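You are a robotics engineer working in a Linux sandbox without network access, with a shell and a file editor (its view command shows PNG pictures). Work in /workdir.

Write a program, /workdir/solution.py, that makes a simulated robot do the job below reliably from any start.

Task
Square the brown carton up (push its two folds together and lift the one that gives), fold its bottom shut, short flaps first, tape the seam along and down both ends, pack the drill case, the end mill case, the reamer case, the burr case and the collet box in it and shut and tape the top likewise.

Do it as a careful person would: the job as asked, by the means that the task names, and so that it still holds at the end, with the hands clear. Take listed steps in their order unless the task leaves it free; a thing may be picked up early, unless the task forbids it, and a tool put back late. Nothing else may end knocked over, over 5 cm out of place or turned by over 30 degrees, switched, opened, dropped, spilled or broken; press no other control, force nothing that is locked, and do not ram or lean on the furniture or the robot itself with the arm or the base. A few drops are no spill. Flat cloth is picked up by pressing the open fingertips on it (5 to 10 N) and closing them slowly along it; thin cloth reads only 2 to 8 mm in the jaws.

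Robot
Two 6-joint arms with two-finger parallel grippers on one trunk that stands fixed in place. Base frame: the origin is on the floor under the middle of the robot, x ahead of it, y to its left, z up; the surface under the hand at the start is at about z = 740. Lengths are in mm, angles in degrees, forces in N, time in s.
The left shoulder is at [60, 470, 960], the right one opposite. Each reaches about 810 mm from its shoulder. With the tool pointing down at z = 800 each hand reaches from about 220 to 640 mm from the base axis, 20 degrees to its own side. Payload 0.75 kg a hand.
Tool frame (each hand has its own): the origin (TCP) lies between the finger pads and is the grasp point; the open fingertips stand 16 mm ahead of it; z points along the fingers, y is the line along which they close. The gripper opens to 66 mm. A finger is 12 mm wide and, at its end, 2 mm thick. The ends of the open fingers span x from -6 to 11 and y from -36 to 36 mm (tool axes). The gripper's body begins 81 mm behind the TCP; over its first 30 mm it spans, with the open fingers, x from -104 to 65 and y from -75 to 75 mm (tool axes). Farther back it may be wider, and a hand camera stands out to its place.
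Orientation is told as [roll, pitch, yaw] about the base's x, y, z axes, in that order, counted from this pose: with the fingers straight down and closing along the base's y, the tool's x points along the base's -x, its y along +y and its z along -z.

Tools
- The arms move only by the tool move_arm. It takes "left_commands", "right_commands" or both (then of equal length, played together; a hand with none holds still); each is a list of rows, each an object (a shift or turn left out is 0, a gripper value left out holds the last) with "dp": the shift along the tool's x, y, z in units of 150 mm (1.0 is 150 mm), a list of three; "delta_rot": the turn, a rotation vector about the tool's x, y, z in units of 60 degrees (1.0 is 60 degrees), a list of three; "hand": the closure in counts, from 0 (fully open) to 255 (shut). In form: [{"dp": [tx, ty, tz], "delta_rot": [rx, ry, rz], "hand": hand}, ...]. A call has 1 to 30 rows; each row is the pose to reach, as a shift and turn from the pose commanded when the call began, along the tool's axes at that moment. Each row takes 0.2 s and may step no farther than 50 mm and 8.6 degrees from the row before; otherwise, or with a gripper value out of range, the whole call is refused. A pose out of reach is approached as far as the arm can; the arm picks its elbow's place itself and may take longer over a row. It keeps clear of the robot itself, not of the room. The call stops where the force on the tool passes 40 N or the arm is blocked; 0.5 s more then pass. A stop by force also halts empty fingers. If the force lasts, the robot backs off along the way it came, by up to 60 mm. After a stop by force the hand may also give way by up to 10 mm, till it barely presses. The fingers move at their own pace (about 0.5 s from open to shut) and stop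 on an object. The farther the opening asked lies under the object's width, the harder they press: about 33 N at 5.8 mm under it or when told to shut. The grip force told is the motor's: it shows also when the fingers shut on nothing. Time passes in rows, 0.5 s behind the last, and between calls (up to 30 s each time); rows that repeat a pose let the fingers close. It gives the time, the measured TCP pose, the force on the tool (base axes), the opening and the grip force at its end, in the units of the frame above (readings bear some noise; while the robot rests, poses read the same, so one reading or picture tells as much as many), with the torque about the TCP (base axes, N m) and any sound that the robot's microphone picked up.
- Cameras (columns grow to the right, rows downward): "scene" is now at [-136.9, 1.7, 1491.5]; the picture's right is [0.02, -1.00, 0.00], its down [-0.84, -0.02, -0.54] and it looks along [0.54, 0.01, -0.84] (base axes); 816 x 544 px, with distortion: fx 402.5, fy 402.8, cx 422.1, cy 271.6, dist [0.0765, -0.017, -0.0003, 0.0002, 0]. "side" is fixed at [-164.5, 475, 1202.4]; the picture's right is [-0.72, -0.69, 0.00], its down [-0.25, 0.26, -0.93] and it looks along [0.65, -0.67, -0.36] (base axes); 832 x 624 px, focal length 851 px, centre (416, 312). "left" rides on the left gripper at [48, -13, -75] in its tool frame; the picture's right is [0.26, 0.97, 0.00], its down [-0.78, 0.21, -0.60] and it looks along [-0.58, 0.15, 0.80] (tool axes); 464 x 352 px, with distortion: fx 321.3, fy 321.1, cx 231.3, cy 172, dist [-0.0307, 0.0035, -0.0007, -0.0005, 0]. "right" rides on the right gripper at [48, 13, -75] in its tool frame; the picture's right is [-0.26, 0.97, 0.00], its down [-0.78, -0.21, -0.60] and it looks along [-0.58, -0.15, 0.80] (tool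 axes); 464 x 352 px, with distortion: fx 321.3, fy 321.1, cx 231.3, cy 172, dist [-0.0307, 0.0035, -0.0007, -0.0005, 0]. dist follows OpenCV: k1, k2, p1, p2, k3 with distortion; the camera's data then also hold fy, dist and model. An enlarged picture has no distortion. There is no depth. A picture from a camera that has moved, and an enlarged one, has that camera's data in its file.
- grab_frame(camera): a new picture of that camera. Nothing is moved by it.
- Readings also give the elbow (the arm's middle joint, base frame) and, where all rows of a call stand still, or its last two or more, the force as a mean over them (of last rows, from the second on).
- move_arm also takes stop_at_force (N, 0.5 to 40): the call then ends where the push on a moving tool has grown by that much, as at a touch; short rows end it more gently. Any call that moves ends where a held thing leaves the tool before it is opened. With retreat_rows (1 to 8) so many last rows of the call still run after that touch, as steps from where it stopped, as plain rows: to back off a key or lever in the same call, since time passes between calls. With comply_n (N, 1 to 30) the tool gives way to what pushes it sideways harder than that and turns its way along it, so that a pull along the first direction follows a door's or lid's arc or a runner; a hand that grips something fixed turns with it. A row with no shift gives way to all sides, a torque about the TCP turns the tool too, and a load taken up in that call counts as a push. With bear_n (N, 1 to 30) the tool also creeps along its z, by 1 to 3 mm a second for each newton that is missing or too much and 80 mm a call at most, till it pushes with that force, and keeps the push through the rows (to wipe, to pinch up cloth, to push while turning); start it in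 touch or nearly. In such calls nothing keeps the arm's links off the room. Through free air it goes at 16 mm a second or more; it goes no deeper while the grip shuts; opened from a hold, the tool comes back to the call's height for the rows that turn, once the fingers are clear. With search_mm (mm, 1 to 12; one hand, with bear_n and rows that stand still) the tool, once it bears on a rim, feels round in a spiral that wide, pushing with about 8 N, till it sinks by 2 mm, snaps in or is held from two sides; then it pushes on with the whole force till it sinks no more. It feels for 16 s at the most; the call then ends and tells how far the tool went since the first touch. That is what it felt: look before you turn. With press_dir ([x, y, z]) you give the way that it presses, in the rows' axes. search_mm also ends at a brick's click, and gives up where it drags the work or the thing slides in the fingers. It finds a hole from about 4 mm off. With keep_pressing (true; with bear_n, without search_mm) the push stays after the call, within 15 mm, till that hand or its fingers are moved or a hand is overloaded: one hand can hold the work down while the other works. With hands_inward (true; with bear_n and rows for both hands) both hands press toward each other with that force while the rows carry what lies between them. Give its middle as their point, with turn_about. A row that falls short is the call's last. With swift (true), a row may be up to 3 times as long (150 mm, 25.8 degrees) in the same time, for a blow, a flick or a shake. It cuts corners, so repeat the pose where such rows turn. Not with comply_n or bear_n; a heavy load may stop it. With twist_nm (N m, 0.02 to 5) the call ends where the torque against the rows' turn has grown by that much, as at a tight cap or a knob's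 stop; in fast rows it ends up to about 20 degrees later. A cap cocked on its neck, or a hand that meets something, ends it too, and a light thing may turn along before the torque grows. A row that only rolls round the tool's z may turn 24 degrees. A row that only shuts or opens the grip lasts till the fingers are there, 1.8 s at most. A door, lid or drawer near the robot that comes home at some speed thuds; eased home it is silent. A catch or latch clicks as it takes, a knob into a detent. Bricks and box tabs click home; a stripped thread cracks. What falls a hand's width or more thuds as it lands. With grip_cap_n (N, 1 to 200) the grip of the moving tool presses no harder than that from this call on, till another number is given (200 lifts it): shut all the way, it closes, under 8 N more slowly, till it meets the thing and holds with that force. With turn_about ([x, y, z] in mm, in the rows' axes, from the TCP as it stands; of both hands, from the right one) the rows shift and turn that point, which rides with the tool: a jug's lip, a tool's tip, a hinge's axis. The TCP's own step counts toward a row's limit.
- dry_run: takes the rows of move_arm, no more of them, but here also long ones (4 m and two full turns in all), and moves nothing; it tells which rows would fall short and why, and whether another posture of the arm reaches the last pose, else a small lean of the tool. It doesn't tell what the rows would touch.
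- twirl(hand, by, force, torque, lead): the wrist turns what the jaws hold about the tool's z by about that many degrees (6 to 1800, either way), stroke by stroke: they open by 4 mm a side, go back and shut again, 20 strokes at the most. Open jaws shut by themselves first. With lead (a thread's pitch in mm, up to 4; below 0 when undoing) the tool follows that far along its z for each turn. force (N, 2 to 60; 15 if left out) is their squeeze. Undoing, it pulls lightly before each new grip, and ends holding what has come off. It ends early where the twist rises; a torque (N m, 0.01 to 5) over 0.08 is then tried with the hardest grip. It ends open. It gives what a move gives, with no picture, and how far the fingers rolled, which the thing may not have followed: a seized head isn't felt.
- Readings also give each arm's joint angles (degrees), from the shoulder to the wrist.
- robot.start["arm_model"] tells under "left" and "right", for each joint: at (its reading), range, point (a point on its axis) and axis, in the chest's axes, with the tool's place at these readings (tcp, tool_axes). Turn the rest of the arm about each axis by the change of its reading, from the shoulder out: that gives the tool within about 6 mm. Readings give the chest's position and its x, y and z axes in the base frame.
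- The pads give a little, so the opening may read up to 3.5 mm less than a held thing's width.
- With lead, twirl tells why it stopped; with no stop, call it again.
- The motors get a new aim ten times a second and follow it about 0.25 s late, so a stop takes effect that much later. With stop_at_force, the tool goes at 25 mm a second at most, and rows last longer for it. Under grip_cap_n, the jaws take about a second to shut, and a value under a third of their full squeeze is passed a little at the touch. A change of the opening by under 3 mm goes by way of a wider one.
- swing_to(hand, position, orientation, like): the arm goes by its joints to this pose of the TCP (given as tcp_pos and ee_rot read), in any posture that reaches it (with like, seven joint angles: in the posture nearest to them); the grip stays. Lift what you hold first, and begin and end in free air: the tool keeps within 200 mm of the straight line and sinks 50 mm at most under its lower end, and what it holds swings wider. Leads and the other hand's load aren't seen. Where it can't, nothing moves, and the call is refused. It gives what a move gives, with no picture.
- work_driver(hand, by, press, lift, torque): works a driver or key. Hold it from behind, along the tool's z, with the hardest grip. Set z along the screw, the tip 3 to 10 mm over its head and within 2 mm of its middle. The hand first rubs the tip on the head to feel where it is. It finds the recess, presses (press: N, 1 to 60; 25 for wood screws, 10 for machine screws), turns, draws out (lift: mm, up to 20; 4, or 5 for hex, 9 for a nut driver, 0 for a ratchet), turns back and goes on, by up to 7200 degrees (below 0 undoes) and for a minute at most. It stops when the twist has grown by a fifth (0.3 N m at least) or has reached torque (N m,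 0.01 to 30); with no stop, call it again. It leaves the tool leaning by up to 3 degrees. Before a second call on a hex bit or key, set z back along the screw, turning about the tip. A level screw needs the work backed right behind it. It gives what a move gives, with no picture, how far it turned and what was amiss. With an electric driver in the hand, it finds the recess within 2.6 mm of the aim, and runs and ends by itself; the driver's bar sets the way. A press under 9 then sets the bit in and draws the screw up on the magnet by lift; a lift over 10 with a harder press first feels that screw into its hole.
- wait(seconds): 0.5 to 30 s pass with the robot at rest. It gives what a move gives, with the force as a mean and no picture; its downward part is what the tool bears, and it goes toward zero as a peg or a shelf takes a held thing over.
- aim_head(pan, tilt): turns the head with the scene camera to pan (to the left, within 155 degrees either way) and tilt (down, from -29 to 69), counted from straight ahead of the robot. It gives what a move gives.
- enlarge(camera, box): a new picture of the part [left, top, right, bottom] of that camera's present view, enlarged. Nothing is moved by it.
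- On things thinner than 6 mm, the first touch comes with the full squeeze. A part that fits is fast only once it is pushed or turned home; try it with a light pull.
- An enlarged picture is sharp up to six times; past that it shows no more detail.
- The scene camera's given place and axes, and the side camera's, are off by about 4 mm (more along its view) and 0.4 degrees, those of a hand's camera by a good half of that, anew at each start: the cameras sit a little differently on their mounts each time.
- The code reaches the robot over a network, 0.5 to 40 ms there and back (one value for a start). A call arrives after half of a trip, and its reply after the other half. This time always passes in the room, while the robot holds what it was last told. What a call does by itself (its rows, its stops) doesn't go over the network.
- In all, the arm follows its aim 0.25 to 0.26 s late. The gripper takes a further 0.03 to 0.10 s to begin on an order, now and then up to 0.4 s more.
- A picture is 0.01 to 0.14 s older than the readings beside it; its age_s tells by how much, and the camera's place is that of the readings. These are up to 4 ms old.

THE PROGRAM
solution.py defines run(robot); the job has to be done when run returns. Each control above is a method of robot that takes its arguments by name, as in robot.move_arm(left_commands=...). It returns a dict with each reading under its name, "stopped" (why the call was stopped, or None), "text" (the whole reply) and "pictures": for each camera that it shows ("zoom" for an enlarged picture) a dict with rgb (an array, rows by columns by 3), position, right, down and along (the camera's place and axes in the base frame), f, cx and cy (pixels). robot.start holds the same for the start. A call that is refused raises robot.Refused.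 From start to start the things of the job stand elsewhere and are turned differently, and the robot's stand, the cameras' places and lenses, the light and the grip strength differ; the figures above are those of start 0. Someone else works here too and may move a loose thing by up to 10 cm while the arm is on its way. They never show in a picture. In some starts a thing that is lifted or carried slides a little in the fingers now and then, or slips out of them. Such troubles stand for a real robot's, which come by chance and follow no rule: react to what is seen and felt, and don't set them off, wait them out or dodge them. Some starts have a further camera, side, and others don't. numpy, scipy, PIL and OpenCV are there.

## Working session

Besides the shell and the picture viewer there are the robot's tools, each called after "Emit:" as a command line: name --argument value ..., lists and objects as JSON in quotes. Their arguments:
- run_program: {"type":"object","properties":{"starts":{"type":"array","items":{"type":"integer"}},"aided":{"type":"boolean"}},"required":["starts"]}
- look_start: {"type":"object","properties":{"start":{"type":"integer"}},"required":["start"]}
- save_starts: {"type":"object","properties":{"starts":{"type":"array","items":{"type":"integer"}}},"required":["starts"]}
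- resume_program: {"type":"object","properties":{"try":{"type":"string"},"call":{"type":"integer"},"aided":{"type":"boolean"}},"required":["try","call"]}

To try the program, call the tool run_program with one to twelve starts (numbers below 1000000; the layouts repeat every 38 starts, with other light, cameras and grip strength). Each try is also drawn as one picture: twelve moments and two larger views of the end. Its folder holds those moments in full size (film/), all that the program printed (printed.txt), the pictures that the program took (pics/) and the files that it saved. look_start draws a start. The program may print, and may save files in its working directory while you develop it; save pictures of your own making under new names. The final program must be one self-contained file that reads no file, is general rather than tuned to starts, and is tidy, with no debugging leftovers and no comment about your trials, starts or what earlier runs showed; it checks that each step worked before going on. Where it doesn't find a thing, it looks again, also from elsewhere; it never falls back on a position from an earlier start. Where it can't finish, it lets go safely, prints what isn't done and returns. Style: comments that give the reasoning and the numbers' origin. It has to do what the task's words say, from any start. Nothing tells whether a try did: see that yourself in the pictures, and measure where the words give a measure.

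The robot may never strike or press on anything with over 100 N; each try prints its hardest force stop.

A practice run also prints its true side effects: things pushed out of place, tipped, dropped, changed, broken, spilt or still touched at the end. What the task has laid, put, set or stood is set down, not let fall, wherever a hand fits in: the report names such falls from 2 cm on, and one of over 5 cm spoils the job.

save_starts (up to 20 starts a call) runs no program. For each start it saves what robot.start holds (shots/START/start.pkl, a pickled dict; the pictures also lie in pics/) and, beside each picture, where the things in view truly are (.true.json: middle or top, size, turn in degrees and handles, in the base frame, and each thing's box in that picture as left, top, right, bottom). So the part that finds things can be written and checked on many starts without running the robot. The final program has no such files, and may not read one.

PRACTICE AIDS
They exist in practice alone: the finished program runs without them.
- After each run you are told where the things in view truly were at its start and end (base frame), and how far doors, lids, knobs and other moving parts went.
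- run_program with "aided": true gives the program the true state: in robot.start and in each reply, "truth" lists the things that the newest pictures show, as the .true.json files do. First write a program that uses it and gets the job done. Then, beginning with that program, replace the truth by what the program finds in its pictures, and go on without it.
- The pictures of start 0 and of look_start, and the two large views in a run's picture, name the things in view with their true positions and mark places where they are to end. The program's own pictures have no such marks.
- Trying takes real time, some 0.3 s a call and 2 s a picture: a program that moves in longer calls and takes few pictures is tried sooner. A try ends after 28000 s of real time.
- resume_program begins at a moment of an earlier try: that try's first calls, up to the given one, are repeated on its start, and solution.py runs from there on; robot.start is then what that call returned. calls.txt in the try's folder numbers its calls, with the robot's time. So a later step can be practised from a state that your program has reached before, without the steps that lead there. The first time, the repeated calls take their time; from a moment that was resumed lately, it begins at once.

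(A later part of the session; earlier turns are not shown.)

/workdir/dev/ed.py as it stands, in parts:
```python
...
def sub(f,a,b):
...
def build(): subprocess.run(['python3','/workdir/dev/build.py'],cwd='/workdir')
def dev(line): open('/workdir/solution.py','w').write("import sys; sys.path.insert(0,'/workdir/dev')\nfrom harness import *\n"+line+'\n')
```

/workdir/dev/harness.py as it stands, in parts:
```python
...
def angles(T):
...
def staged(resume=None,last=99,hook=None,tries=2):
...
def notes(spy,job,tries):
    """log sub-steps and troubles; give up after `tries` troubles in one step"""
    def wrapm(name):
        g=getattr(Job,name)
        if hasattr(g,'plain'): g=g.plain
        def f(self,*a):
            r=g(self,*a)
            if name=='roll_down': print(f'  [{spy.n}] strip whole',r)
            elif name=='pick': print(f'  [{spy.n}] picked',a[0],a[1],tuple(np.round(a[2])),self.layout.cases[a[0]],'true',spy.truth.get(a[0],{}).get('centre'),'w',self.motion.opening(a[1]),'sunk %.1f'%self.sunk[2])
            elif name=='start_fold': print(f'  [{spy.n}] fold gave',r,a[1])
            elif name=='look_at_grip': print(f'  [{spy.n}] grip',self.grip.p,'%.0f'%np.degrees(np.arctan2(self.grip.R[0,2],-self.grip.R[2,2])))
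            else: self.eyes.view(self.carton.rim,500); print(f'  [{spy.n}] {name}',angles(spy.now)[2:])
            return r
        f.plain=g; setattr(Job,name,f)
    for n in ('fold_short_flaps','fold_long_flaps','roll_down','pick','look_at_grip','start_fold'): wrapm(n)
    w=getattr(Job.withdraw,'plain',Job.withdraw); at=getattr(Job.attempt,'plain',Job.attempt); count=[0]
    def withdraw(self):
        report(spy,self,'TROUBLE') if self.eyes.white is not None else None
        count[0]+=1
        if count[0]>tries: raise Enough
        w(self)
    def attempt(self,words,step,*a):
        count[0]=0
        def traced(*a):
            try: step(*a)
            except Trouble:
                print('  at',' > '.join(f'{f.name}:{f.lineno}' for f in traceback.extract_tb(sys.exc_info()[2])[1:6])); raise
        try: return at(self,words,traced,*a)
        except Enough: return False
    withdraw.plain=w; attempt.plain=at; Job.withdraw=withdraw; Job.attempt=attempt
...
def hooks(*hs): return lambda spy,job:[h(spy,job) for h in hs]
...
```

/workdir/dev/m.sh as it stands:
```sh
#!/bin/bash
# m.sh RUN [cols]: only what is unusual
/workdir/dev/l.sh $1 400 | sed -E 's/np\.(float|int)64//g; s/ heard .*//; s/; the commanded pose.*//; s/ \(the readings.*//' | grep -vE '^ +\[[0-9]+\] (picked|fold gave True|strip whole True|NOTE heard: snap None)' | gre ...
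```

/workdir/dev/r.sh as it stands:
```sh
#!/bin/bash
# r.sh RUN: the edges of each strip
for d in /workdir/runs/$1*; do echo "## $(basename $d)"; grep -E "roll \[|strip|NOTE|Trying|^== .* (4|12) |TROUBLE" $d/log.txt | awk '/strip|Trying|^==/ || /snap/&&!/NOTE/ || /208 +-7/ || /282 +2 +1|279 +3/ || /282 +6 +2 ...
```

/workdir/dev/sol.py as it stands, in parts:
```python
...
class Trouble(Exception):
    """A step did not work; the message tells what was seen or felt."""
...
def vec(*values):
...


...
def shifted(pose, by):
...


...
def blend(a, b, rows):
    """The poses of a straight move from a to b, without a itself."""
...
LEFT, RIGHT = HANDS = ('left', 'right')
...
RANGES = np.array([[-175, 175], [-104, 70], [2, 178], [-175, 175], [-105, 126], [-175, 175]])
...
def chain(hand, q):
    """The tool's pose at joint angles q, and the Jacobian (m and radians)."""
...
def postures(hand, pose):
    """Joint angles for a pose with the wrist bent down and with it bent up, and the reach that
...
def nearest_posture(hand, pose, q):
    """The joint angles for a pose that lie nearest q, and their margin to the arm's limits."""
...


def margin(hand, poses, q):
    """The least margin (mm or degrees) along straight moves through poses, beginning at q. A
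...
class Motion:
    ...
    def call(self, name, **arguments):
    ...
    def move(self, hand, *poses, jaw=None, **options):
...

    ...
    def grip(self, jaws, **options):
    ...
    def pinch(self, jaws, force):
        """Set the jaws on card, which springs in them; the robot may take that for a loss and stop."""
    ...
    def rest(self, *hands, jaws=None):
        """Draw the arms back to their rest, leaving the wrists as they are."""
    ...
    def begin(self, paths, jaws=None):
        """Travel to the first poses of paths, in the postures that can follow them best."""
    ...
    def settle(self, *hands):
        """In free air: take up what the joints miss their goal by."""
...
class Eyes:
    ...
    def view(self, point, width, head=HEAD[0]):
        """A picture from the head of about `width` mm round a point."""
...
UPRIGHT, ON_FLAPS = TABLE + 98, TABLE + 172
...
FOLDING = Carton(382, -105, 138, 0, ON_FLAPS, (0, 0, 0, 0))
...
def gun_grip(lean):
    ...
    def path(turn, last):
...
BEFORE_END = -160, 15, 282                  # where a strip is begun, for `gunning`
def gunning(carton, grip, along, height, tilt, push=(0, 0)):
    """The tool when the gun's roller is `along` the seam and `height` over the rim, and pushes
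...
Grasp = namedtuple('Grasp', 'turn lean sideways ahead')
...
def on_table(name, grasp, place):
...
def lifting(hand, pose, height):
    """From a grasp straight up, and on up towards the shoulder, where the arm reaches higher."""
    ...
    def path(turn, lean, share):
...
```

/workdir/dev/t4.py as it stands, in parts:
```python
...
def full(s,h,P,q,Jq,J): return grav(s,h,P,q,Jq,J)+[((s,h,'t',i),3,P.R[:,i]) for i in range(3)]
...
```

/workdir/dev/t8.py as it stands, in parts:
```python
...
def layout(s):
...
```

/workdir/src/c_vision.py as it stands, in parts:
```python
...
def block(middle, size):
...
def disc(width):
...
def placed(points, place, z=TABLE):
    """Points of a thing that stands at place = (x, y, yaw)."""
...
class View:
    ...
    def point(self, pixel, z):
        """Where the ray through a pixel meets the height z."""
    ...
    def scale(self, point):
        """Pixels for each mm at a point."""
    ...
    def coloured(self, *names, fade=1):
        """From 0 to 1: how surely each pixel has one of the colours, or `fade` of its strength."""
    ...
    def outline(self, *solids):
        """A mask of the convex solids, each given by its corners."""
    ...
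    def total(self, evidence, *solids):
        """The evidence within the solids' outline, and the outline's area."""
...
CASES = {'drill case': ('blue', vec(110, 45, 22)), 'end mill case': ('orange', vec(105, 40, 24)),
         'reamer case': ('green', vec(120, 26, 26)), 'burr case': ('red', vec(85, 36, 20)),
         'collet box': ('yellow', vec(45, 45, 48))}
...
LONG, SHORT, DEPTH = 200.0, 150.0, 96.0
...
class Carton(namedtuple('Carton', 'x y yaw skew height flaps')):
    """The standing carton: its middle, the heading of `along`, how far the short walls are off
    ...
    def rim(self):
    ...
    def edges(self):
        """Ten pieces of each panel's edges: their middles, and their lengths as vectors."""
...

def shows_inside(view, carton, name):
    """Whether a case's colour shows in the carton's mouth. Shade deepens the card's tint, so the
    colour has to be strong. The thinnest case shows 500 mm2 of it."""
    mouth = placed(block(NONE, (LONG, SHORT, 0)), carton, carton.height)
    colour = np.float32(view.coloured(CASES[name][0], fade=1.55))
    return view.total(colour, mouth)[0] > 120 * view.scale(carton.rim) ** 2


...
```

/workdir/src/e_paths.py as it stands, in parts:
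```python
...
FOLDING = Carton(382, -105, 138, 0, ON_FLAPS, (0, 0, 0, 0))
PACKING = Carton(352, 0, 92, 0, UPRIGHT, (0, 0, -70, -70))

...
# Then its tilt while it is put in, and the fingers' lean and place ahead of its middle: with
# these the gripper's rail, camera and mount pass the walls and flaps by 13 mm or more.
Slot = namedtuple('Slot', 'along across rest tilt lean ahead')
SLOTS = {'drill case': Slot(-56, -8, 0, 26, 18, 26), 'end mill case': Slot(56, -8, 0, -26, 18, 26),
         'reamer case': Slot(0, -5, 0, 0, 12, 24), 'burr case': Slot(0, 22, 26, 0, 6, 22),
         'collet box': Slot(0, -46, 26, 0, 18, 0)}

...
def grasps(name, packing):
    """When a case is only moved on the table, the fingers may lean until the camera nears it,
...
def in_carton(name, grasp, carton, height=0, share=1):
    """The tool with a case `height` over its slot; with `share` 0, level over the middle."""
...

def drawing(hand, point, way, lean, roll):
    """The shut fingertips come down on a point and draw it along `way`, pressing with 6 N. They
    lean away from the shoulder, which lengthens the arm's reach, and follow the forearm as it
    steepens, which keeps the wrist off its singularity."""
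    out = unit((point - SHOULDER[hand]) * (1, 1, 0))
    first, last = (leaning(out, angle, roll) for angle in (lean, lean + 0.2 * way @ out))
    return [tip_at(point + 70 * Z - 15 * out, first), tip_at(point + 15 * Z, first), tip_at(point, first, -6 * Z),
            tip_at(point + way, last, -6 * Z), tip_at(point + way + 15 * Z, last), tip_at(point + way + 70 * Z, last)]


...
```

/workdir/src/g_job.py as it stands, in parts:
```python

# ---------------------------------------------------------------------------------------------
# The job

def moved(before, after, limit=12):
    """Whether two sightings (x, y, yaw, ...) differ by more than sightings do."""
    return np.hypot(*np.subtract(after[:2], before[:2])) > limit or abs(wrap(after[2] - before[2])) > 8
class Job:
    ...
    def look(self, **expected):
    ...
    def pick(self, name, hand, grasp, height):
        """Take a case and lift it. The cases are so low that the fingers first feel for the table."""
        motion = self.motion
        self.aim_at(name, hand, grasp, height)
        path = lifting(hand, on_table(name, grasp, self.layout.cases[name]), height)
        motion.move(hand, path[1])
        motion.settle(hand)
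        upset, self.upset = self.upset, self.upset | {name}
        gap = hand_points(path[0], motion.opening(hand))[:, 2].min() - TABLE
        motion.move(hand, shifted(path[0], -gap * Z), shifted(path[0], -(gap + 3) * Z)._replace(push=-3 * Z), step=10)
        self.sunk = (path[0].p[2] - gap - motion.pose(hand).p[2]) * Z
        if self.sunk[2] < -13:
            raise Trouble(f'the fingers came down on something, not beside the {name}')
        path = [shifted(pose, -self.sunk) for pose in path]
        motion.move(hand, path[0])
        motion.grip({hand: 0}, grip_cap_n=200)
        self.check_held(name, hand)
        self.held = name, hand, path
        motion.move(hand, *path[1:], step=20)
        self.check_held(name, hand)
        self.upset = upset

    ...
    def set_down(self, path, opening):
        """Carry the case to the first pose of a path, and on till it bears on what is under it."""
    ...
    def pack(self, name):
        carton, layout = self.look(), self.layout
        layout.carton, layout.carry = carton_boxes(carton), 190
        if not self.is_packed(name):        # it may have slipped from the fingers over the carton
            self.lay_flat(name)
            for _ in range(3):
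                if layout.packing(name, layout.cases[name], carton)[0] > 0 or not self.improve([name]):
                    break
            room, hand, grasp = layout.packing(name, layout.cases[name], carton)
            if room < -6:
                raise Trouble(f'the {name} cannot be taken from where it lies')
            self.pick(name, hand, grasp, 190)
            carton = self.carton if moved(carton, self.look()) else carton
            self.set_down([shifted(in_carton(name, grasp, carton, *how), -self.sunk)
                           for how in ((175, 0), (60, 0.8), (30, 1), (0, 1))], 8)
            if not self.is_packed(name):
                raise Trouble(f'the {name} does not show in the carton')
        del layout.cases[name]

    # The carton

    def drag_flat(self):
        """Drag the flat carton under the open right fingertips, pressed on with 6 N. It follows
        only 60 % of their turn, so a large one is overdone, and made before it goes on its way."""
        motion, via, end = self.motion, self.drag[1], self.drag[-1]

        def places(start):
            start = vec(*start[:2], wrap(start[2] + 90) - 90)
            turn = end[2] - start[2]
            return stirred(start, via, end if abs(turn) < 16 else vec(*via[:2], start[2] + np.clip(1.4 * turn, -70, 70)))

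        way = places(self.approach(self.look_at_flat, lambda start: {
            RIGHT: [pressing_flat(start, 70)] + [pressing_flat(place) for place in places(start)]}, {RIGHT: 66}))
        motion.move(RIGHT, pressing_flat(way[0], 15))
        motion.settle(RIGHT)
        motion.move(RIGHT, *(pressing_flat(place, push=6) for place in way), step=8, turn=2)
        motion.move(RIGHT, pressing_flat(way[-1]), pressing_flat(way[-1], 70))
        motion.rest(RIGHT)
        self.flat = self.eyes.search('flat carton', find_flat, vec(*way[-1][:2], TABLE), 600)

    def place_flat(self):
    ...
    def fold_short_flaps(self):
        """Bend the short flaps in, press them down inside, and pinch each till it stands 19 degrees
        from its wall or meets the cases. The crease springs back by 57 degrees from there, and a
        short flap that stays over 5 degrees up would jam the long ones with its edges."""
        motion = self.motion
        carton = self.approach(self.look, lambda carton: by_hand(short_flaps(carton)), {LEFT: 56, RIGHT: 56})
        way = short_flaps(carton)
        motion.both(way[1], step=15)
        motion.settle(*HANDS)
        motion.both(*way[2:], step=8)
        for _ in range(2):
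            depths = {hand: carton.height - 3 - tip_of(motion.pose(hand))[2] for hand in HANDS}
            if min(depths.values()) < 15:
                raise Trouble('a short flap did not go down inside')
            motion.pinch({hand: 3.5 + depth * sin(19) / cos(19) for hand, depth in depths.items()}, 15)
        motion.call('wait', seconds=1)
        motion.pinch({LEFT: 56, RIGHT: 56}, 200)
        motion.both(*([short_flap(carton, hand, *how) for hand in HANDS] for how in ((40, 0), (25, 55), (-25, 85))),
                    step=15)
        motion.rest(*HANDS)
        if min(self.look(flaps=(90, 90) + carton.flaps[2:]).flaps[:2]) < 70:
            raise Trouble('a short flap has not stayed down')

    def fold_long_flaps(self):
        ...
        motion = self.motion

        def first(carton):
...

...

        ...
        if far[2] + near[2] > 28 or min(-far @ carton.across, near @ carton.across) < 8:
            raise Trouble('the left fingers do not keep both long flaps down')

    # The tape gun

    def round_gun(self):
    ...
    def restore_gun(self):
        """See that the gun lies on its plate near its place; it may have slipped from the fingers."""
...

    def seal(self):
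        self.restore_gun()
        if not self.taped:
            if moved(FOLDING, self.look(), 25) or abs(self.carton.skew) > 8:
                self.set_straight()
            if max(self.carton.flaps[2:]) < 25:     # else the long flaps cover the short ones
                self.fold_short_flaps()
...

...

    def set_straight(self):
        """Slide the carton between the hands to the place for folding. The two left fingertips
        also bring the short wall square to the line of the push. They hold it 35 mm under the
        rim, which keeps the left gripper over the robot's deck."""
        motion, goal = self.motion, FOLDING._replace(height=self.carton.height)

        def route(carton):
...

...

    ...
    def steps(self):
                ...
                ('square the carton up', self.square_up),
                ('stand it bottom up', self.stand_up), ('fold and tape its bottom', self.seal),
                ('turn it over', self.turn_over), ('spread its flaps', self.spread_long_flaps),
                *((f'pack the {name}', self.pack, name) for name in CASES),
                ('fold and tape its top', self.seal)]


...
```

```bash
cd /workdir; sed -n 139,194p src/e_paths.py; grep -n "^def margin" -A16 src/a_model.py; grep -n "^def nearest_posture" -A14 src/a_model.py;  grep -n "^def postures" -A42 src/a_model.py; grep " roll \[" runs/102_start110/log.txt | tail -22 | cut -c1-150
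```

```text
# In the gun's frame: the axle of the roller, and the tool on the handle. The fingers lean
# towards the roller, so that they are near the gun's middle and clear of its roll.
ROLLER, GUN_WEIGHT = vec(141.5, -50.5, 0), 5.4
GUN_SHAPE = [((-91, -17.5, 0), (122, 20, 34)), ((69, 0, -2), (168, 125, 54))]
GUN_POINTS = np.vstack([lattice(*block(*part)[[0, -1]].T) for part in GUN_SHAPE])


def gun_grip(lean):
    return Pose(vec(-50, -17.5, -1), axes(vec(sin(lean), 0, -cos(lean)), -Y))


def on_gun(place):
    """The tool on the gun that lies at a place. A gun in line with the arm would take the wrist to
    its stop, so then the jaws turn it a little as they shut."""
    def room(pose):
        top = shifted(pose, 110 * Z)
        return min(5, margin(RIGHT, [top, pose], postures(RIGHT, top)[0][0]))

    grip = gun_grip(46)                     # once lifted, it sags till its handle meets the rail
    return max((Pose(placed(grip.p, place, GUN_HEIGHT), rot(Z, place[2] + turn) @ grip.R)
                for turn in (0, 4, -4, 8, -8, 12, -12)), key=room)


def by_handle_end(place, lean, turn):
    """The tool across the end of the handle, with either side of the gun up. Held there, the gun
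    swings through between the fingers and hangs 270 mm under them."""
    frame = gun_frame(place)
    R = axes(frame.R[:, 0] * sin(lean) - Z * cos(lean), -frame.R[:, 1])
    return Pose(vec(*carried(vec(-115, -17.5, 0), frame)[:2], TABLE + 27), rot(Z, turn) @ R)


def laying_gun(place):
    """The hanging gun is lowered on its far end and drawn back, so that it lies down on its plate.
    The pads' friction holds it up to 22 degrees off plumb, so a swing of twice that starts it the
    right way."""
    def path(turn, last):
        way = ((60, 310, -18), (190, 300, 30), (190, 245, 30), (90, 215, 20 + last / 3), (20, 165, last),
               (0, 100, last), (0, 30, last), (0, 0, last))
        return [shifted(by_handle_end(place, lean, turn), ahead * heading(place[2] + turn) + up * Z)
                for ahead, up, lean in way]

    return max((path(turn, last) for turn in (0, 12, -12) for last in (0, -15, -30)),
               key=lambda poses: min(15, *(ease(RIGHT, pose, 50, [PLATE]) for pose in poses)))


BEFORE_END = -160, 15, 282                  # where a strip is begun, for `gunning`


def gunning(carton, grip, along, height, tilt, push=(0, 0)):
    """The tool when the gun's roller is `along` the seam and `height` over the rim, and pushes
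    along and up. The handle points at the roller in the direction `tilt`: 270 is straight down."""
    frame = np.column_stack([carton.along * cos(angle) + Z * sin(angle) for angle in (tilt, tilt - 90)]
                            + [carton.across])
    lever, force = frame @ (ROLLER - grip.p), push[0] * carton.along + push[1] * Z
    return Pose(carton.rim + along * carton.along + height * Z - lever, frame @ grip.R,
                np.r_[force, np.cross(lever / 1000, force)])
184:def margin(hand, poses, q):
185-    """The least margin (mm or degrees) along straight moves through poses, beginning at q. A
186-    joint that would have to jump, as near the wrist's singularity, counts against it."""
187-    least = nearest_posture(hand, poses[0], q)[1]
188-    for a, b in zip(poses, poses[1:]):
189-        for pose in blend(a, b, between(a, b, 25, 5)):
190-            following, spare = nearest_posture(hand, pose, q)
191-            least, q = min(least, spare, 30 - np.abs(following - q).max()), following
192-    return least
193-
194-
195-def droop(q, J):
196-    """How far the joints sink under the arm's own weight (degrees), fitted like STIFFNESS."""
197-    fore = sin(q[1] + q[2])
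198-    return vec(0, 0.15 + 1.05 * sin(q[1] + 11.3) + 0.45 * fore - J[2, 4], 0.8 * fore - 0.35,
199-               -3.5 * J[2, 3], -J[2, 4], 0)
200-
177:def nearest_posture(hand, pose, q):
178-    """The joint angles for a pose that lie nearest q, and their margin to the arm's limits."""
179-    both, spare = postures(hand, pose)
180-    best = min(both, key=lambda option: np.abs(option - q).sum())
181-    return best, min(spare, (best - RANGES[:, 0]).min(), (RANGES[:, 1] - best).min())
182-
183-
184-def margin(hand, poses, q):
185-    """The least margin (mm or degrees) along straight moves through poses, beginning at q. A
186-    joint that would have to jump, as near the wrist's singularity, counts against it."""
187-    least = nearest_posture(hand, poses[0], q)[1]
188-    for a, b in zip(poses, poses[1:]):
189-        for pose in blend(a, b, between(a, b, 25, 5)):
190-            following, spare = nearest_posture(hand, pose, q)
191-            least, q = min(least, spare, 30 - np.abs(following - q).max()), following
158:def postures(hand, pose):
159-    """Joint angles for a pose with the wrist bent down and with it bent up, and the reach that
160-    is left over (mm)."""
161-    s = MIRROR[hand]
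162-    wrist = pose.p - HAND_LENGTH * pose.R[:, 2] - SHOULDER[hand]
163-    upper, distance = np.linalg.norm(UPPER_ARM), np.linalg.norm(wrist)
164-    crook = np.degrees(np.arctan2(UPPER_ARM[0], UPPER_ARM[2]))
165-    bend = np.arccos(np.clip((distance ** 2 - upper ** 2 - FOREARM ** 2) / (2 * upper * FOREARM),
166-                             -1, 1))
167-    lift = (np.arctan2(np.hypot(*wrist[:2]), wrist[2])
168-            - np.arctan2(FOREARM * np.sin(bend), upper + FOREARM * np.cos(bend)))
169-    arm = [s * azimuth(wrist), np.degrees(lift) - crook, np.degrees(bend) + crook]
170-    M = (rot(Z, s * arm[0]) @ rot(Y, arm[1] + arm[2])).T @ pose.R
171-    pitch = np.degrees(np.arccos(np.clip(M[2, 2], -1, 1)))
172-    first, last = s * azimuth(M[:, 2]), s * azimuth([-M[2, 0], M[2, 1]])
173-    return ([vec(*arm, first, pitch, last), vec(*arm, wrap(first + 180), -pitch, wrap(last + 180))],
174-            upper + FOREARM - distance)
175-
176-
177-def nearest_posture(hand, pose, q):
178-    """The joint angles for a pose that lie nearest q, and their margin to the arm's limits."""
179-    both, spare = postures(hand, pose)
180-    best = min(both, key=lambda option: np.abs(option - q).sum())
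181-    return best, min(spare, (best - RANGES[:, 0]).min(), (RANGES[:, 1] - best).min())
182-
183-
184-def margin(hand, poses, q):
185-    """The least margin (mm or degrees) along straight moves through poses, beginning at q. A
186-    joint that would have to jump, as near the wrist's singularity, counts against it."""
187-    least = nearest_posture(hand, poses[0], q)[1]
188-    for a, b in zip(poses, poses[1:]):
189-        for pose in blend(a, b, between(a, b, 25, 5)):
190-            following, spare = nearest_posture(hand, pose, q)
191-            least, q = min(least, spare, 30 - np.abs(following - q).max()), following
192-    return least
193-
194-
195-def droop(q, J):
196-    """How far the joints sink under the arm's own weight (degrees), fitted like STIFFNESS."""
197-    fore = sin(q[1] + q[2])
198-    return vec(0, 0.15 + 1.05 * sin(q[1] + 11.3) + 0.45 * fore - J[2, 4], 0.8 * fore - 0.35,
199-               -3.5 * J[2, 3], -J[2, 4], 0)
200-
    [563] roll [-97  -2 282   5   1] read [-95.5  -8.9] true [-115.2    2.1  -17.1] 277 box [-1.7  0.3] w 22.6  rip
    [564] roll [-97   0 282   5   1] read [-95.6  -6.1]  w 22.6 
    [565] roll [-97   2 282   5   1] read [-95.4  -3.3]  w 22.6 
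    [566] roll [-97   4 282   5   1] read [-95.5  -1. ]  w 22.6 
    [568] roll [-97   6 282   5   1] read [-95.7   0.4] true [-116.1    1.1   -9.6] 277 box [-1.6  0.2] w 22.6 
    [569] roll [-97   8 282   5   1] read [-95.9   2.3]  w 22.6 
    [570] roll [-97  10 282   5   1] read [-95.6   3.7]  w 22.6 
    [571] roll [-97  12 282   5   1] read [-95.4   6.8]  w 22.6 
    [573] roll [-97  14 282   5   1] read [-91.4  15.5] true [-109.1    0.     7.4] 278 box [-1.4 -0. ] w 22.6  rip
    [574] roll [-97  14 282   2   1] read [-88.3  17.2]  w 22.5 
    [576] roll [-82  21 279   3  -7] read [-70.1  18. ] true [-74.3   2.   13.6] 280 box [-1.4 -0. ] w 21.5  rip
    [578] roll [-20  18 276   3  -7] read [-8.5 16.6] true [-11.3   1.6  14.4] 278 box [-1.4 -0. ] w 21.5  rip, rip
    [583] roll [ 20  17 262   3  -7] read [31.7 16.9] true [28.6  0.5 13.3] 263 box [-1.4  0. ] w 21.5  rip, rip
    [585] roll [ 40  17 240   3  -7] read [52.2 15.7] true [48.3 -1.1 13. ] 240 box [-1.4  0. ] w 21.5  rip
    [587] roll [ 55  16 222   3  -7] read [67.2 13.5] true [63.5 -1.2 12.6] 222 box [-1.4  0. ] w 21.5  rip
    [588] roll [ 65  13 208   3  -7] read [77.8 12.6]  w 21.5  rip
    [589] roll [ 69  16 208   3  -8] read [80.3 12.9]  w 21.5 
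    [590] roll [ 73  16 208   3  -8] read [84.8 12.5]  w 21.5 
    [591] roll [ 77  16 208   3  -8] read [88.4 12.4]  w 21.5  rip
    [592] roll [ 81  16 208   3  -8] read [92.8 11.9]  w 21.5 
    [593] roll [ 85  16 208   3  -8] read [97.7 12.2]  w 21.5 
    [595] roll [ 89  16 208   3  -8] read [101.8  12. ] true [99.4 -1.  12.1] 209 box [-1.4  0. ] w 21.5 
```

```bash
cd /workdir; cat > dev/t48.py <<'EOF'
import sys; sys.path.insert(0,'/workdir/dev')
from sol import *
np.set_printoptions(precision=0,suppress=True,linewidth=200)
def strip(carton,grip,last=125):
    way=[BEFORE_END,(-145,-55,282),(-100,-58,282),(-100,16,282),(20,14,262),(65,14,208),(last,14,208),(last,-25,208),(108,-45,208),(118,-45,222),(153,-40,250),(150,60,255)]
    return [gunning(carton,grip,*w) for w in way]
def parts(c,g,last=125):
    P=strip(c,g,last); q=postures(RIGHT,P[0])[0][0]; out=[]
    for p in P:
        q,s=nearest_posture(RIGHT,p,q); out.append((postures(RIGHT,p)[1],min((q-RANGES[:,0]).min(),(RANGES[:,1]-q).min()),q))
    return out
if __name__=='__main__':
  g=gun_grip(54)._replace(p=vec(-56,-17.5,-4))
  for h in (ON_FLAPS,UPRIGHT):
    c=FOLDING._replace(height=h)
    for r,j,q in parts(c,g): print('%.0f %.0f'%(r,j),q)
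    for yaw in (126,130,134,138,142,146,150):
        print(yaw,[ [round(margin(RIGHT,(P:=strip(c._replace(x=382+dx,y=-105+dy,yaw=yaw),g)),postures(RIGHT,P[0])[0][0])) for dx in (-20,0,20)] for dy in (-20,0,20)])
EOF
python3 dev/t48.py; grep -n "RANGES =" -A3 src/a_model.py
```

```text
54 50 [ 13.  20.  60.  29.  76. -32.]
97 52 [ 14.  18.  77.  32.  62. -39.]
119 57 [ 20.  13.  84.  30.  57. -35.]
79 56 [ 20.  13.  70.  27.  70. -28.]
108 65 [ 54.   3.  81. -12.  61.   6.]
54 33 [ 93.  37.  60. -67.  92.  26.]
12 19 [ 97.  51.  34. -68. 101.  17.]
22 19 [ 97.  51.  42. -67.  98.  24.]
38 22 [ 96.  48.  52. -66.  94.  30.]
54 34 [ 93.  36.  60. -57.  87.  34.]
87 52 [ 82.  18.  73. -36.  70.  34.]
39 43 [ 78.  18.  53. -29.  83.  22.]
126 [[-40, -39, -39], [-59, -58, -58], [-79, -78, -77]]
130 [[-18, -16, -15], [-37, -35, -35], [-56, -55, -54]]
134 [[5, 7, 9], [-14, -12, -10], [-33, -31, -30]]
138 [[22, 22, 22], [10, 12, 14], [-9, -7, -5]]
142 [[22, 22, 21], [22, 22, 21], [15, 18, 17]]
146 [[21, 21, 8], [22, 21, 5], [22, 17, 0]]
150 [[21, 9, -8], [21, 5, -12], [16, 0, -16]]
92 50 [ 13.  20.  75.  32.  63. -40.]
128 49 [ 14.  21.  87.  36.  52. -47.]
151 53 [ 20.  17.  94.  36.  47. -45.]
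119 57 [ 20.  13.  84.  30.  57. -35.]
153 66 [ 54.   4.  95. -14.  47.  10.]
72 29 [ 93.  41.  68. -67.  88.  37.]
28 18 [ 97.  52.  46. -66.  96.  29.]
33 15 [ 97.  55.  49. -66.  93.  34.]
47 17 [ 96.  53.  57. -66.  90.  39.]
73 30 [ 93.  40.  68. -58.  81.  43.]
120 50 [ 82.  20.  85. -40.  59.  44.]
84 56 [ 78.  14.  72. -31.  69.  30.]
126 [[-25, -24, -24], [-45, -44, -44], [-65, -64, -64]]
130 [[-3, -1, 0], [-22, -21, -20], [-42, -40, -40]]
134 [[13, 14, 14], [1, 3, 5], [-18, -16, -15]]
138 [[20, 20, 20], [14, 15, 16], [6, 8, 9]]
142 [[20, 20, 20], [20, 20, 20], [16, 17, 18]]
146 [[19, 19, 19], [20, 20, 20], [20, 20, 20]]
150 [[19, 19, 19], [19, 19, 19], [20, 20, 17]]
135:RANGES = np.array([[-175, 175], [-104, 70], [2, 178], [-175, 175], [-105, 126], [-175, 175]])
136-
137-# Joint stiffness (N m per radian) and the lag from friction (degrees), fitted to the difference
138-# between commanded and read joint angles.
```

```bash
cd /workdir; sed -n 200,234p src/a_model.py; sed -n 259,290p src/e_paths.py; cat > dev/t49.py <<'EOF'
import sys; sys.path.insert(0,'/workdir/dev')
from sol import *
np.set_printoptions(precision=0,suppress=True,linewidth=200)
P=lifting(LEFT,on_table('drill case',Grasp(0,20,-6,0),vec(431,-50,-2,0)),100)
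for a,b in zip(P,P[1:]):
    for p in blend(a,b,3):
        q=postures(LEFT,p); J=chain(LEFT,q[0][0])[1]; print(p.p,q[0][0],'%.0f'%q[1],np.abs(np.linalg.inv(J.T))[:3].sum(1))
EOF
python3 dev/t49.py
```

```text
def lattice(xs, ys, zs, pitch=14):
    sides = [np.linspace(a, b, int(abs(b - a) / pitch) + 2) for a, b in (xs, ys, zs)]
    return np.stack(np.meshgrid(*sides), -1).reshape(-1, 3)


def finger_points(opening, length=70):
    """Corners of the fingers' cross-sections in the tool's axes: 10 mm by 2 mm at the end, and
    growing at 18 degrees on the edges and 21 degrees on the backs."""
    return np.array([TIP + (i * (5 + 0.32 * back), j * (opening / 2 + 2 + 0.38 * back), -back)
                     for back in range(0, length + 1, 10) for i in (-1, 0, 1) for j in (-1, 1)])


# The rest of the gripper in the tool's axes: finger rail, camera, mount and wrist.
BODY = np.vstack([lattice((-30, 30), (-75, 75), (-75, -100)),
                  lattice((40, 65), (-26, 26), (-70, -90)),
                  lattice((-40, -110), (-22, 22), (-100, -150)),
                  lattice((-28, 28), (-28, 28), (-100, -225), 30)])

# An obstacle: middle, axes and half sizes.
Box = namedtuple('Box', 'middle axes half')
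PLATE = Box(vec(-20, 0, 783), np.eye(3), vec(200, 700, 50))     # the deck that bears the arms


def clearance(points, boxes):
    """The least distance from points to boxes, up to 60 mm; below 0 inside one."""
    least, middle = 60.0, points.mean(0)
    radius = np.linalg.norm(points - middle, axis=1).max()
    for box in boxes:
        if np.max(np.abs((middle - box.middle) @ box.axes) - box.half) - radius < least:
            out = np.abs((points - box.middle) @ box.axes) - box.half
            least = min(least, (np.linalg.norm(np.maximum(out, 0), axis=1)
                                + np.minimum(out.max(1), 0)).min())
    return least
def case_box(name, place, beside=0):
    size = CASES[name][1]
    return Box(vec(*place[:2], TABLE + size[2] / 2), rot(Z, place[2]), size / 2 + beside * Y)


def footprint(name, place, beside=0):
    half = CASES[name][1] * (0.5, 0.5, 0) + beside * Y
    return placed(half * [(x, y, 0) for x in (-1, -0.66, -0.33, 0, 0.33, 0.66, 1) for y in (-1, 0, 1)], place)


def carton_boxes(carton):
    return [Box(corner + (a + b) / 2, axes(b, a), vec(4, np.linalg.norm(a), np.linalg.norm(b)) / 2)
            for corner, a, b in carton.panels()]


def hand_points(pose, opening):
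    return pose.p + np.vstack([BODY, finger_points(opening)]) @ pose.R.T


def ease(hand, pose, opening, obstacles):
    """The room (mm or degrees) that a hand has at a pose with its wrist bent down: to its arm's
    limits, to the wrist's singularity and to the obstacles. Within 15 mm of full stretch the force
    reading runs wild and stops the arm."""
    (q, _), reach = postures(hand, pose)
    spare = min(nearest_posture(hand, pose, q)[1], q[4] - 10, reach / 3 - 1)
    return spare - 100 if spare < 4 else min(2 * spare, clearance(hand_points(pose, opening), obstacles))


def lifting(hand, pose, height):
    """From a grasp straight up, and on up towards the shoulder, where the arm reaches higher."""
    inward = unit((SHOULDER[hand] - pose.p) * (1, 1, 0))
    return [pose, shifted(pose, 45 * Z), shifted(pose, height * (Z + 0.2 * inward))]
[428. -48. 779.] [ 59.  62.  45. -16.  59.  64.] 26 [16. 22.  4.]
[428. -48. 794.] [ 59.  60.  45. -16.  60.  64.] 25 [16. 22.  5.]
[428. -48. 809.] [ 59.  59.  44. -15.  62.  63.] 25 [16. 22.  5.]
[425. -43. 827.] [ 59.  55.  47. -15.  62.  63.] 30 [15. 20.  5.]
[421. -37. 846.] [ 59.  52.  50. -15.  62.  63.] 34 [14. 18.  6.]
[417. -32. 864.] [ 59.  49.  52. -15.  63.  63.] 38 [14. 17.  6.]
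```

```bash
cd /workdir/dev; sed -n 1,14p ../src/e_paths.py; python3 - <<'EOF'
from ed import *
sub('c_vision.py','''def shows_inside(view, carton, name):
    """Whether a case's colour shows in the carton's mouth. Shade deepens the card's tint, so the
    colour has to be strong. The thinnest case shows 500 mm2 of it."""
    mouth = placed(block(NONE, (LONG, SHORT, 0)), carton, carton.height)
    colour = np.float32(view.coloured(CASES[name][0], fade=1.55))
    return view.total(colour, mouth)[0] > 120 * view.scale(carton.rim) ** 2
''','''def colour_inside(view, carton, name):
    """Where a case's colour shows in the carton's mouth. Shade deepens the card's tint, so the
    colour has to be strong."""
    mouth = placed(block(NONE, (LONG, SHORT, 0)), carton, carton.height)
    return view.coloured(CASES[name][0], fade=1.55) * view.outline(mouth)


def shows_inside(view, carton, name):
    """The thinnest case shows 500 mm2 of its colour."""
    return colour_inside(view, carton, name).sum() > 120 * view.scale(carton.rim) ** 2


def off_middle(view, carton, name):
    """How far along the carton a case lies whose lid is some 25 mm under the rim."""
    mask = cv2.morphologyEx(np.uint8(colour_inside(view, carton, name) > 0.5), cv2.MORPH_OPEN, disc(3))
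    points = [view.point(pixel[::-1], carton.height - 25) for pixel in np.argwhere(mask)[::3]]
    return np.percentile((points - carton.rim) @ carton.along, [2, 98]).mean() if points else np.inf
''')
sub('e_paths.py',"""# these the gripper's rail, camera and mount pass the walls and flaps by 13 mm or more.
""","""# these the gripper's rail, camera and mount pass the walls and flaps by 13 mm or more. The collet
# box is aimed 2.5 mm past the middle, by which the arm that brings it falls short.
""")
sub('e_paths.py',"Slot(0, -46, 26, 0, 18, 0)","Slot(-2.5, -46, 26, 0, 18, 0)")
sub('e_paths.py','''def drawing(hand, point''','''def entering(name, grasp, carton):
    return [in_carton(name, grasp, carton, *how) for how in ((175, 0), (60, 0.8), (30, 1), (0, 1))]


def drawing(hand, point''')
sub('e_paths.py','''

# ---------------------------------------------------------------------------------------------
# Where the hands go with the cases
''','''

def taping_margin(carton):
    """The right arm's margin on a strip. It is nearly stretched at the left end, where each degree
    that the carton is turned to the right costs it 5 mm."""
    way = [BEFORE_END, (-100, -58, 282), (-100, 14, 282), (65, 14, 208), (125, 14, 208), (125, -25, 208)]
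    poses = [gunning(carton, gun_grip(54), *how) for how in way]
    return margin(RIGHT, poses, postures(RIGHT, poses[0])[0][0])


# ---------------------------------------------------------------------------------------------
# Where the hands go with the cases
''')
sub('g_job.py','''            self.set_down([shifted(in_carton(name, grasp, carton, *how), -self.sunk)
                           for how in ((175, 0), (60, 0.8), (30, 1), (0, 1))], 8)
''','''            self.set_down([shifted(pose, -self.sunk) for pose in entering(name, grasp, carton)], 8)
''')
sub('g_job.py','''        del layout.cases[name]
''','''        del layout.cases[name]

    def centre(self, name):
        """The short flaps' ends pass a tall case by only 5 mm a side. Jaws that shut on it bring it
        to their own middle."""
        motion, aim = self.motion, 0
        for _ in range(3):
            carton = self.look()
            off = off_middle(self.eyes.view(carton.rim, 400), carton, name)
            if not 3 < abs(off) < 12:
                return
            aim -= off
            path = [shifted(pose, aim * carton.along + 4 * Z)
                    for pose in entering(name, grasps(name, packing=True)[0], carton)]
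            motion.begin({LEFT: path}, {LEFT: 66})
            motion.move(LEFT, *path[1:-1], step=15)
            motion.settle(LEFT)
            motion.move(LEFT, path[-1], step=6)
            motion.grip({LEFT: 0}, grip_cap_n=200)
            motion.grip({LEFT: 56})
            motion.move(LEFT, *path[-2::-1], step=20)
            motion.rest(LEFT)
''')
sub('g_job.py','''                ('fold and tape its top', self.seal)]''','''                ('centre the collet box', self.centre, 'collet box'), ('fold and tape its top', self.seal, CLOSING)]''')
sub('g_job.py',"('fold and tape its bottom', self.seal)","('fold and tape its bottom', self.seal, FOLDING)")
sub('g_job.py','''            if min(depths.values()) < 15:
                raise Trouble('a short flap did not go down inside')
            motion.pinch({hand: 3.5 + depth * sin(19) / cos(19) for hand, depth in depths.items()}, 15)
        motion.call('wait', seconds=1)
''','''            if min(depths.values()) < 30:
                raise Trouble('a short flap did not go down inside')
            jaws = {hand: 3.5 + depth * sin(19) / cos(19) for hand, depth in depths.items()}
            motion.pinch(jaws, 15)
        for seconds in (30, 30) if carton.height == UPRIGHT else (1,):
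            motion.call('wait', seconds=seconds)
''')
sub('g_job.py','''            jaws = {hand: 3.5 + depth * sin(19) / cos(19) for hand, depth in depths.items()}
            motion.pinch(jaws, 15)
''','''            motion.pinch({hand: 3.5 + depth * sin(19) / cos(19) for hand, depth in depths.items()}, 15)
''')
sub('g_job.py','''        from its wall or meets the cases. The crease springs back by 57 degrees from there, and a
        short flap that stays over 5 degrees up would jam the long ones with its edges."""''','''        from its wall. The crease springs back by 59 degrees from there, and a short flap that stays
        5 degrees up would jam the long ones with its edges. At the top the cases stop the flaps at
        33 degrees, so they are held for a minute, in which the creases yield by some degrees more."""''')
sub('g_job.py','''            raise Trouble('the left fingers do not keep both long flaps down')
''','''            raise Trouble('the left fingers do not keep both long flaps down')
        if taping_margin(carton) < 0:
            raise Trouble('the carton has slid out of the gun\\'s reach')
''')
sub('g_job.py','''    def seal(self):
        self.restore_gun()
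        if not self.taped:
            if moved(FOLDING, self.look(), 25) or abs(self.carton.skew) > 8:
                self.set_straight()
''','''    def seal(self, place):
        self.restore_gun()
        if not self.taped:
            carton = self.look()
            if moved(place, carton, 25) or abs(carton.skew) > 8 or taping_margin(carton) < 0:
                self.set_straight(place)
''')
sub('g_job.py','''    def set_straight(self):
        """Slide the carton between the hands to the place for folding.''','''    def set_straight(self, goal):
        """Slide the carton between the hands to a place for folding.''')
sub('g_job.py',"        motion, goal = self.motion, FOLDING._replace(height=self.carton.height)\n","        motion = self.motion\n")
sub('e_paths.py',"PACKING = Carton(","CLOSING = Carton(382, -105, 141, 0, UPRIGHT, (0, 0, -70, -70))\nPACKING = Carton(")
build()
EOF
grep -n "height" ../src/c_vision.py | sed -n 1,40p | cut -c1-150
```

```text
# ---------------------------------------------------------------------------------------------
# Where the hands go on the carton

# The rim's height when the carton stands on its bottom, and when it stands on its open flaps.
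UPRIGHT, ON_FLAPS = TABLE + 98, TABLE + 172

# The carton is folded and taped where both hands reach over it, and turned so that the right
# wrist can take the gun round both ends. It is packed where both hands reach its floor.
FOLDING = Carton(382, -105, 138, 0, ON_FLAPS, (0, 0, 0, 0))
PACKING = Carton(352, 0, 92, 0, UPRIGHT, (0, 0, -70, -70))

FLAT = lattice((-175, 175), (-123, 123), (0, 10), 35)       # points of the flat carton
22:def drum(middle, radius, height):
24:                     for angle in range(0, 360, 15) for z in (-height / 2, height / 2)])
85:        """Where the ray through a pixel meets the height z."""
131:        """The middles of a mask's patches of over `least` mm2, taken to lie at the height z."""
138:# The cases in the order of packing: colour, and length, width and height. A white label covers
205:# to rest on its handle's end, and the height of its origin then.
210:    pitch, height = GUN_LIES[place[3]]
211:    return Pose(vec(*place[:2], TABLE + height), rot(Z, place[2]) @ rot(Y, pitch) @ rot(X, place[3]))
299:class Carton(namedtuple('Carton', 'x y yaw skew height flaps')):
301:    square, the rim's height, and the upper flaps' angles inward from upright. These are in the
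306:        return vec(self.x, self.y, self.height)
326:        body = np.vstack([corners, np.array(corners) + (TABLE - self.height) * Z])
336:                         for way in ((TABLE - self.height) * Z, length * (Z * cos(angle) + inward * sin(angle)))])
399:        return Carton(*values[:4], carton.height, tuple(flaps))
453:    mouth = placed(block(NONE, (LONG, SHORT, 0)), carton, carton.height)
465:    points = [view.point(pixel[::-1], carton.height - 25) for pixel in np.argwhere(mask)[::3]]
558:                boxes += [Box(vec(max(x, 560) + 200 + back, y, TABLE), np.eye(3), vec(200, 15, height))
559:                          for back, height in ((0, 95), (45, 265))]
```

```bash
cd /workdir/dev; python3 - <<'EOF'
from ed import *
sub('e_paths.py','''# wrist can take the gun round both ends. It is packed where both hands reach its floor.
''','''# wrist can take the gun round both ends. Its long flaps' folding turns it some degrees to the left
# while it is empty, but not once it is full. It is packed where both hands reach its floor.
''')
build()
s=open('harness.py').read()
s=s.replace("            elif name=='start_fold'","            elif name=='centre': print(f'  [{spy.n}] centred; off %.1f'%off_middle(self.eyes.view(self.carton.rim,400),self.carton,a[0]),spy.now.get(a[0],{}).get('centre'),spy.now.get(a[0],{}).get('tilt'))\n            elif name=='start_fold'").replace("'look_at_grip','start_fold')","'look_at_grip','start_fold','centre')")
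s=s.replace("else: self.eyes.view(self.carton.rim,500); print(f'  [{spy.n}] {name}',angles(spy.now)[2:])","else: self.eyes.view(self.carton.rim,500); print(f'  [{spy.n}] {name}',angles(spy.now)[2:],'m%.0f'%taping_margin(self.carton))")
open('harness.py','w').write(s)
dev("run=staged('102_start110/ck11.pkl',99,hooks(gl2),2)")
EOF
sed -i 's/(0|2|3|5|6|7|8|9|10) /(0|2|3|5|6|7|8|9|10|11|12) /' m.sh; sed -i 's/(4|12) /(4|13) /' r.sh
```

```text
(no output)
```

Emit:
resume_program --try "102_start110" --call 440 --aided true

```text
start 110: the program ran to its end; ended at 1110 s after 73 calls; force stops 1, the hardest at 40 N; side effects: pk carton left top is still touched; pk carton right top is still touched; picture: runs/106_start110/film.png
truly, at the start (base frame, mm): brown carton middle [416.0, -64.0, 742.0], turned -77.0 degrees; drill case middle [472.0, 144.0, 751.0], turned -87.0 degrees; brown carton inside top [375.0, -74.0, 818.0], turned -77.0 degrees; end mill case middle [502.0, 323.0, 752.0], turned -127.0 degrees; reamer case middle [638.0, 231.0, 753.0], turned 14.0 degrees; burr case middle [320.0, 191.0, 750.0], turned -66.0 degrees; collet box middle [614.0, 320.0, 764.0], turned -37.0 degrees; brown carton left bottom flap middle [330.0, -58.0, 748.0], turned to 0.0 degrees (shut 90.0, open 0.0); brown carton front bottom flap middle [332.0, -84.0, 742.0], turned to 0.0 degrees (shut 90.0, open 0.0); brown carton left wall middle [411.0, -40.0, 748.0], turned to 2.0 degrees (shut 90.0, open 0.0); brown carton back bottom flap middle [366.0, -230.0, 751.0], turned to 0.0 degrees (shut 90.0, open 0.0); brown carton left top flap middle [491.0, -21.0, 748.0], turned to 0.0 degrees (shut 90.0, open 0.0); brown carton back wall middle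 [450.0, -210.0, 751.0], turned to 178.0 degrees (shut 90.0, open 0.0); brown carton front top flap middle [500.0, -45.0, 742.0], turned to 0.0 degrees (shut 90.0, open 0.0); brown carton back top flap middle [534.0, -191.0, 751.0], turned to 0.0 degrees (shut 90.0, open 0.0)
truly, at the end (base frame, mm): brown carton middle [438.0, -34.0, 790.0], turned -34.0 degrees; drill case middle [456.0, -132.0, 758.0], turned 47.0 degrees; end mill case middle [352.0, -61.0, 759.0], turned -123.0 degrees; reamer case middle [392.0, -93.0, 756.0], turned -120.0 degrees; burr case middle [401.0, -128.0, 772.0], turned -128.0 degrees; collet box middle [448.0, -74.0, 780.0], turned 51.0 degrees; brown carton left wall middle [312.0, -41.0, 790.0], turned to 89.1 degrees (shut 90.0, open 0.0); brown carton right top flap middle [449.0, -135.0, 824.0], turned to 105.9 degrees (shut 90.0, open 0.0); brown carton left top flap middle [333.0, -55.0, 806.0], turned to 138.2 degrees (shut 90.0, open 0.0); brown carton right wall middle [480.0, -156.0, 790.0], turned to 89.1 degrees (shut 90.0, open 0.0); brown carton left bottom flap middle [343.0, -62.0, 745.0], turned to 89.7 degrees (shut 90.0, open 0.0); brown carton right bottom flap middle [448.0, -135.0, 745.0], turned to 89.7 degrees (shut 90.0, open 0.0); brown carton back wall middle [353.0, -163.0, 790.0], turned to 90.9 degrees (shut 90.0, open 0.0); brown carton front bottom flap middle [417.0, -66.0, 742.0], turned to 90.0 degrees (shut 90.0, open 0.0); brown carton back bottom flap middle [375.0, -131.0, 742.0], turned to 90.0 degrees (shut 90.0, open 0.0); brown carton front top flap middle [458.0, -5.0, 852.0], turned to -67.7 degrees (shut 90.0, open 0.0)
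truly, parts that move: brown carton left bottom flap turns from 90 (shut) to 0 (open) degrees: 0 at the start, 0 to 89.9 on the way, 89.7 at the end; brown carton front bottom flap turns from 90 (shut) to 0 (open) degrees: 0 at the start, 0 to 90.2 on the way, 90 at the end; brown carton left wall turns from 90 (shut) to 0 (open) degrees: 2 at the start, 2 to 89.1 on the way, 89.1 at the end; brown carton back bottom flap turns from 90 (shut) to 0 (open) degrees: 0 at the start, 0 to 90.2 on the way, 90 at the end; brown carton left top flap turns from 90 (shut) to 0 (open) degrees: 0 at the start, 0 to 138.2 on the way, 138.2 at the end; brown carton back wall turns from 90 (shut) to 0 (open) degrees: 178 at the start, 90.9 to 178 on the way, 90.9 at the end; brown carton front top flap turns from 90 (shut) to 0 (open) degrees: 0 at the start, -67.8 to 0 on the way, -67.7 at the end; brown carton back top flap turns from 90 (shut) to 0 (open) degrees: 0 at the start, -73.4 to 0 on the way, -73.3 at the end
```

```bash
cd /workdir; grep -v " roll \[" runs/106_start110/log.txt | cut -c1-200; python3 dev/t45.py 106_start110 440 500 | cut -c1-50,150-220; python3 dev/t47.py 106
```

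```text
  [452] centred; off -24.3 [407.0, -38.0, 782.0] 47
== [454] 12 centre the collet box t=927 cpu=8 heard 
    [433.0, -9.0, 790.0] -89.0 90 ltf=0
  [480] NOTE  stopped in row 24 (right hand): the force on the tool passed its limit at 40 N (the readings are fro
  at seal:2321 > f:101 > fold_short_flaps:2078 > both:384 > follow:378
Trying to fold and tape its top: stopped in row 24 (right hand): the force on the tool passed its limit at 40 N (the readings are from after the stop); the commanded pose is now the measured one.
== [481] TROUBLE t=1009 cpu=30 heard 
    [434.0, -44.0, 790.0] -39.0 90 bbf=90 bw=90.9 fbf=90 lbf=89.7 ltf=130 lw=89.1 rbf=89.7 rtf=103.7 rw=89.1
    true [ 387.  -104.5  790. ] yaw -38.5 up [0. 0. 1.] th 89.1 | seen [ 384.  -106.8  139.7    1.4  838.     4.    -1.3  -75.1  -69.9]
  at seal:2321 > f:101 > fold_short_flaps:2082
Trying to fold and tape its top: a short flap did not go down inside.
== [498] TROUBLE t=1062 cpu=47 heard 
    [436.0, -39.0, 790.0] -36.0 90 bbf=90 bw=90.9 fbf=90 lbf=89.7 ltf=137.4 lw=89.1 rbf=89.7 rtf=105.1 rw=89.1
    true [ 391.8 -101.5  789.9] yaw -36.4 up [ 0. -0.  1.] th 89.1 | seen [ 385.6 -102.6  141.7    0.6  838.    16.3   40.7  -74.6  -68.8]
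  at seal:2321 > f:101 > fold_short_flaps:2082
Trying to fold and tape its top: a short flap did not go down inside.
== [512] TROUBLE t=1109 cpu=62 heard 
    [438.0, -34.0, 790.0] -34.0 90 bbf=90 bw=90.9 fbf=90 lbf=89.7 ltf=138.2 lw=89.1 rbf=89.7 rtf=105.9 rw=89.1
    true [395.8 -98.5 790. ] yaw -34.4 up [0. 0. 1.] th 89.1 | seen [389.4 -98.3 143.2   1.7 838.   56.9  40.7 -74.  -68.8]
== [513] FAILED t=1109 cpu=63 heard 
    [438.0, -34.0, 790.0] -34.0 90 bbf=90 bw=90.9 fbf=90 lbf=89.7 ltf=138.2 lw=89.1 rbf=89.7 rtf=105.9 rw=89.1
    true [395.8 -98.5 790. ] yaw -34.4 up [0. 0. 1.] th 89.1 | seen [389.4 -98.3 143.2   1.7 838.   56.9  40.7 -74.  -68.8]
461 [356.5 -11. ] 91 ltf=0 rtf=-0 | dril  -64   -86 | coll  -28  -50 782 y -3 t47
470 [ 383.9 -107.5] 140 ltf=0 rtf=-0 | dril  -65   t37 | coll  -28  -49 782 y -3 t47
471 [ 383.9 -107.5] 140 ltf=0 rtf=-0 | dril  -65   t37 | coll  -28  -49 782 y -3 t47
476 [ 383.9 -107.5] 140 ltf=0 rtf=-0 | dril  -65   t37 | coll  -28  -49 782 y -3 t47
481 [ 387.  -104.5] 141 ltf=130 rtf=103.7 | dril   y -3 t39 | coll  -28  -50 781 y -3 t49
486 [ 387.1 -104.3] 141 rtf=61 | dril  -66   -7 75 coll  -28  -50 781 y -4 t49
487 [ 387.1 -104.3] 141 rtf=61 | dril  -66   -7 75 coll  -28  -50 781 y -4 t49
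488 [ 387.1 -104.3] 141 rtf=61 | dril  -66   -7 75 coll  -28  -50 781 y -4 t49
493 [ 387.  -104.5] 141 ltf=73.8 rtf=61 | dril  -6 -3 t39 | coll  -28  -50 781 y -4 t49
498 [ 391.8 -101.5] 144 ltf=137.4 rtf=105.1 | dril73 y -4 t39 | coll  -29  -49 780 y -5 t50
```

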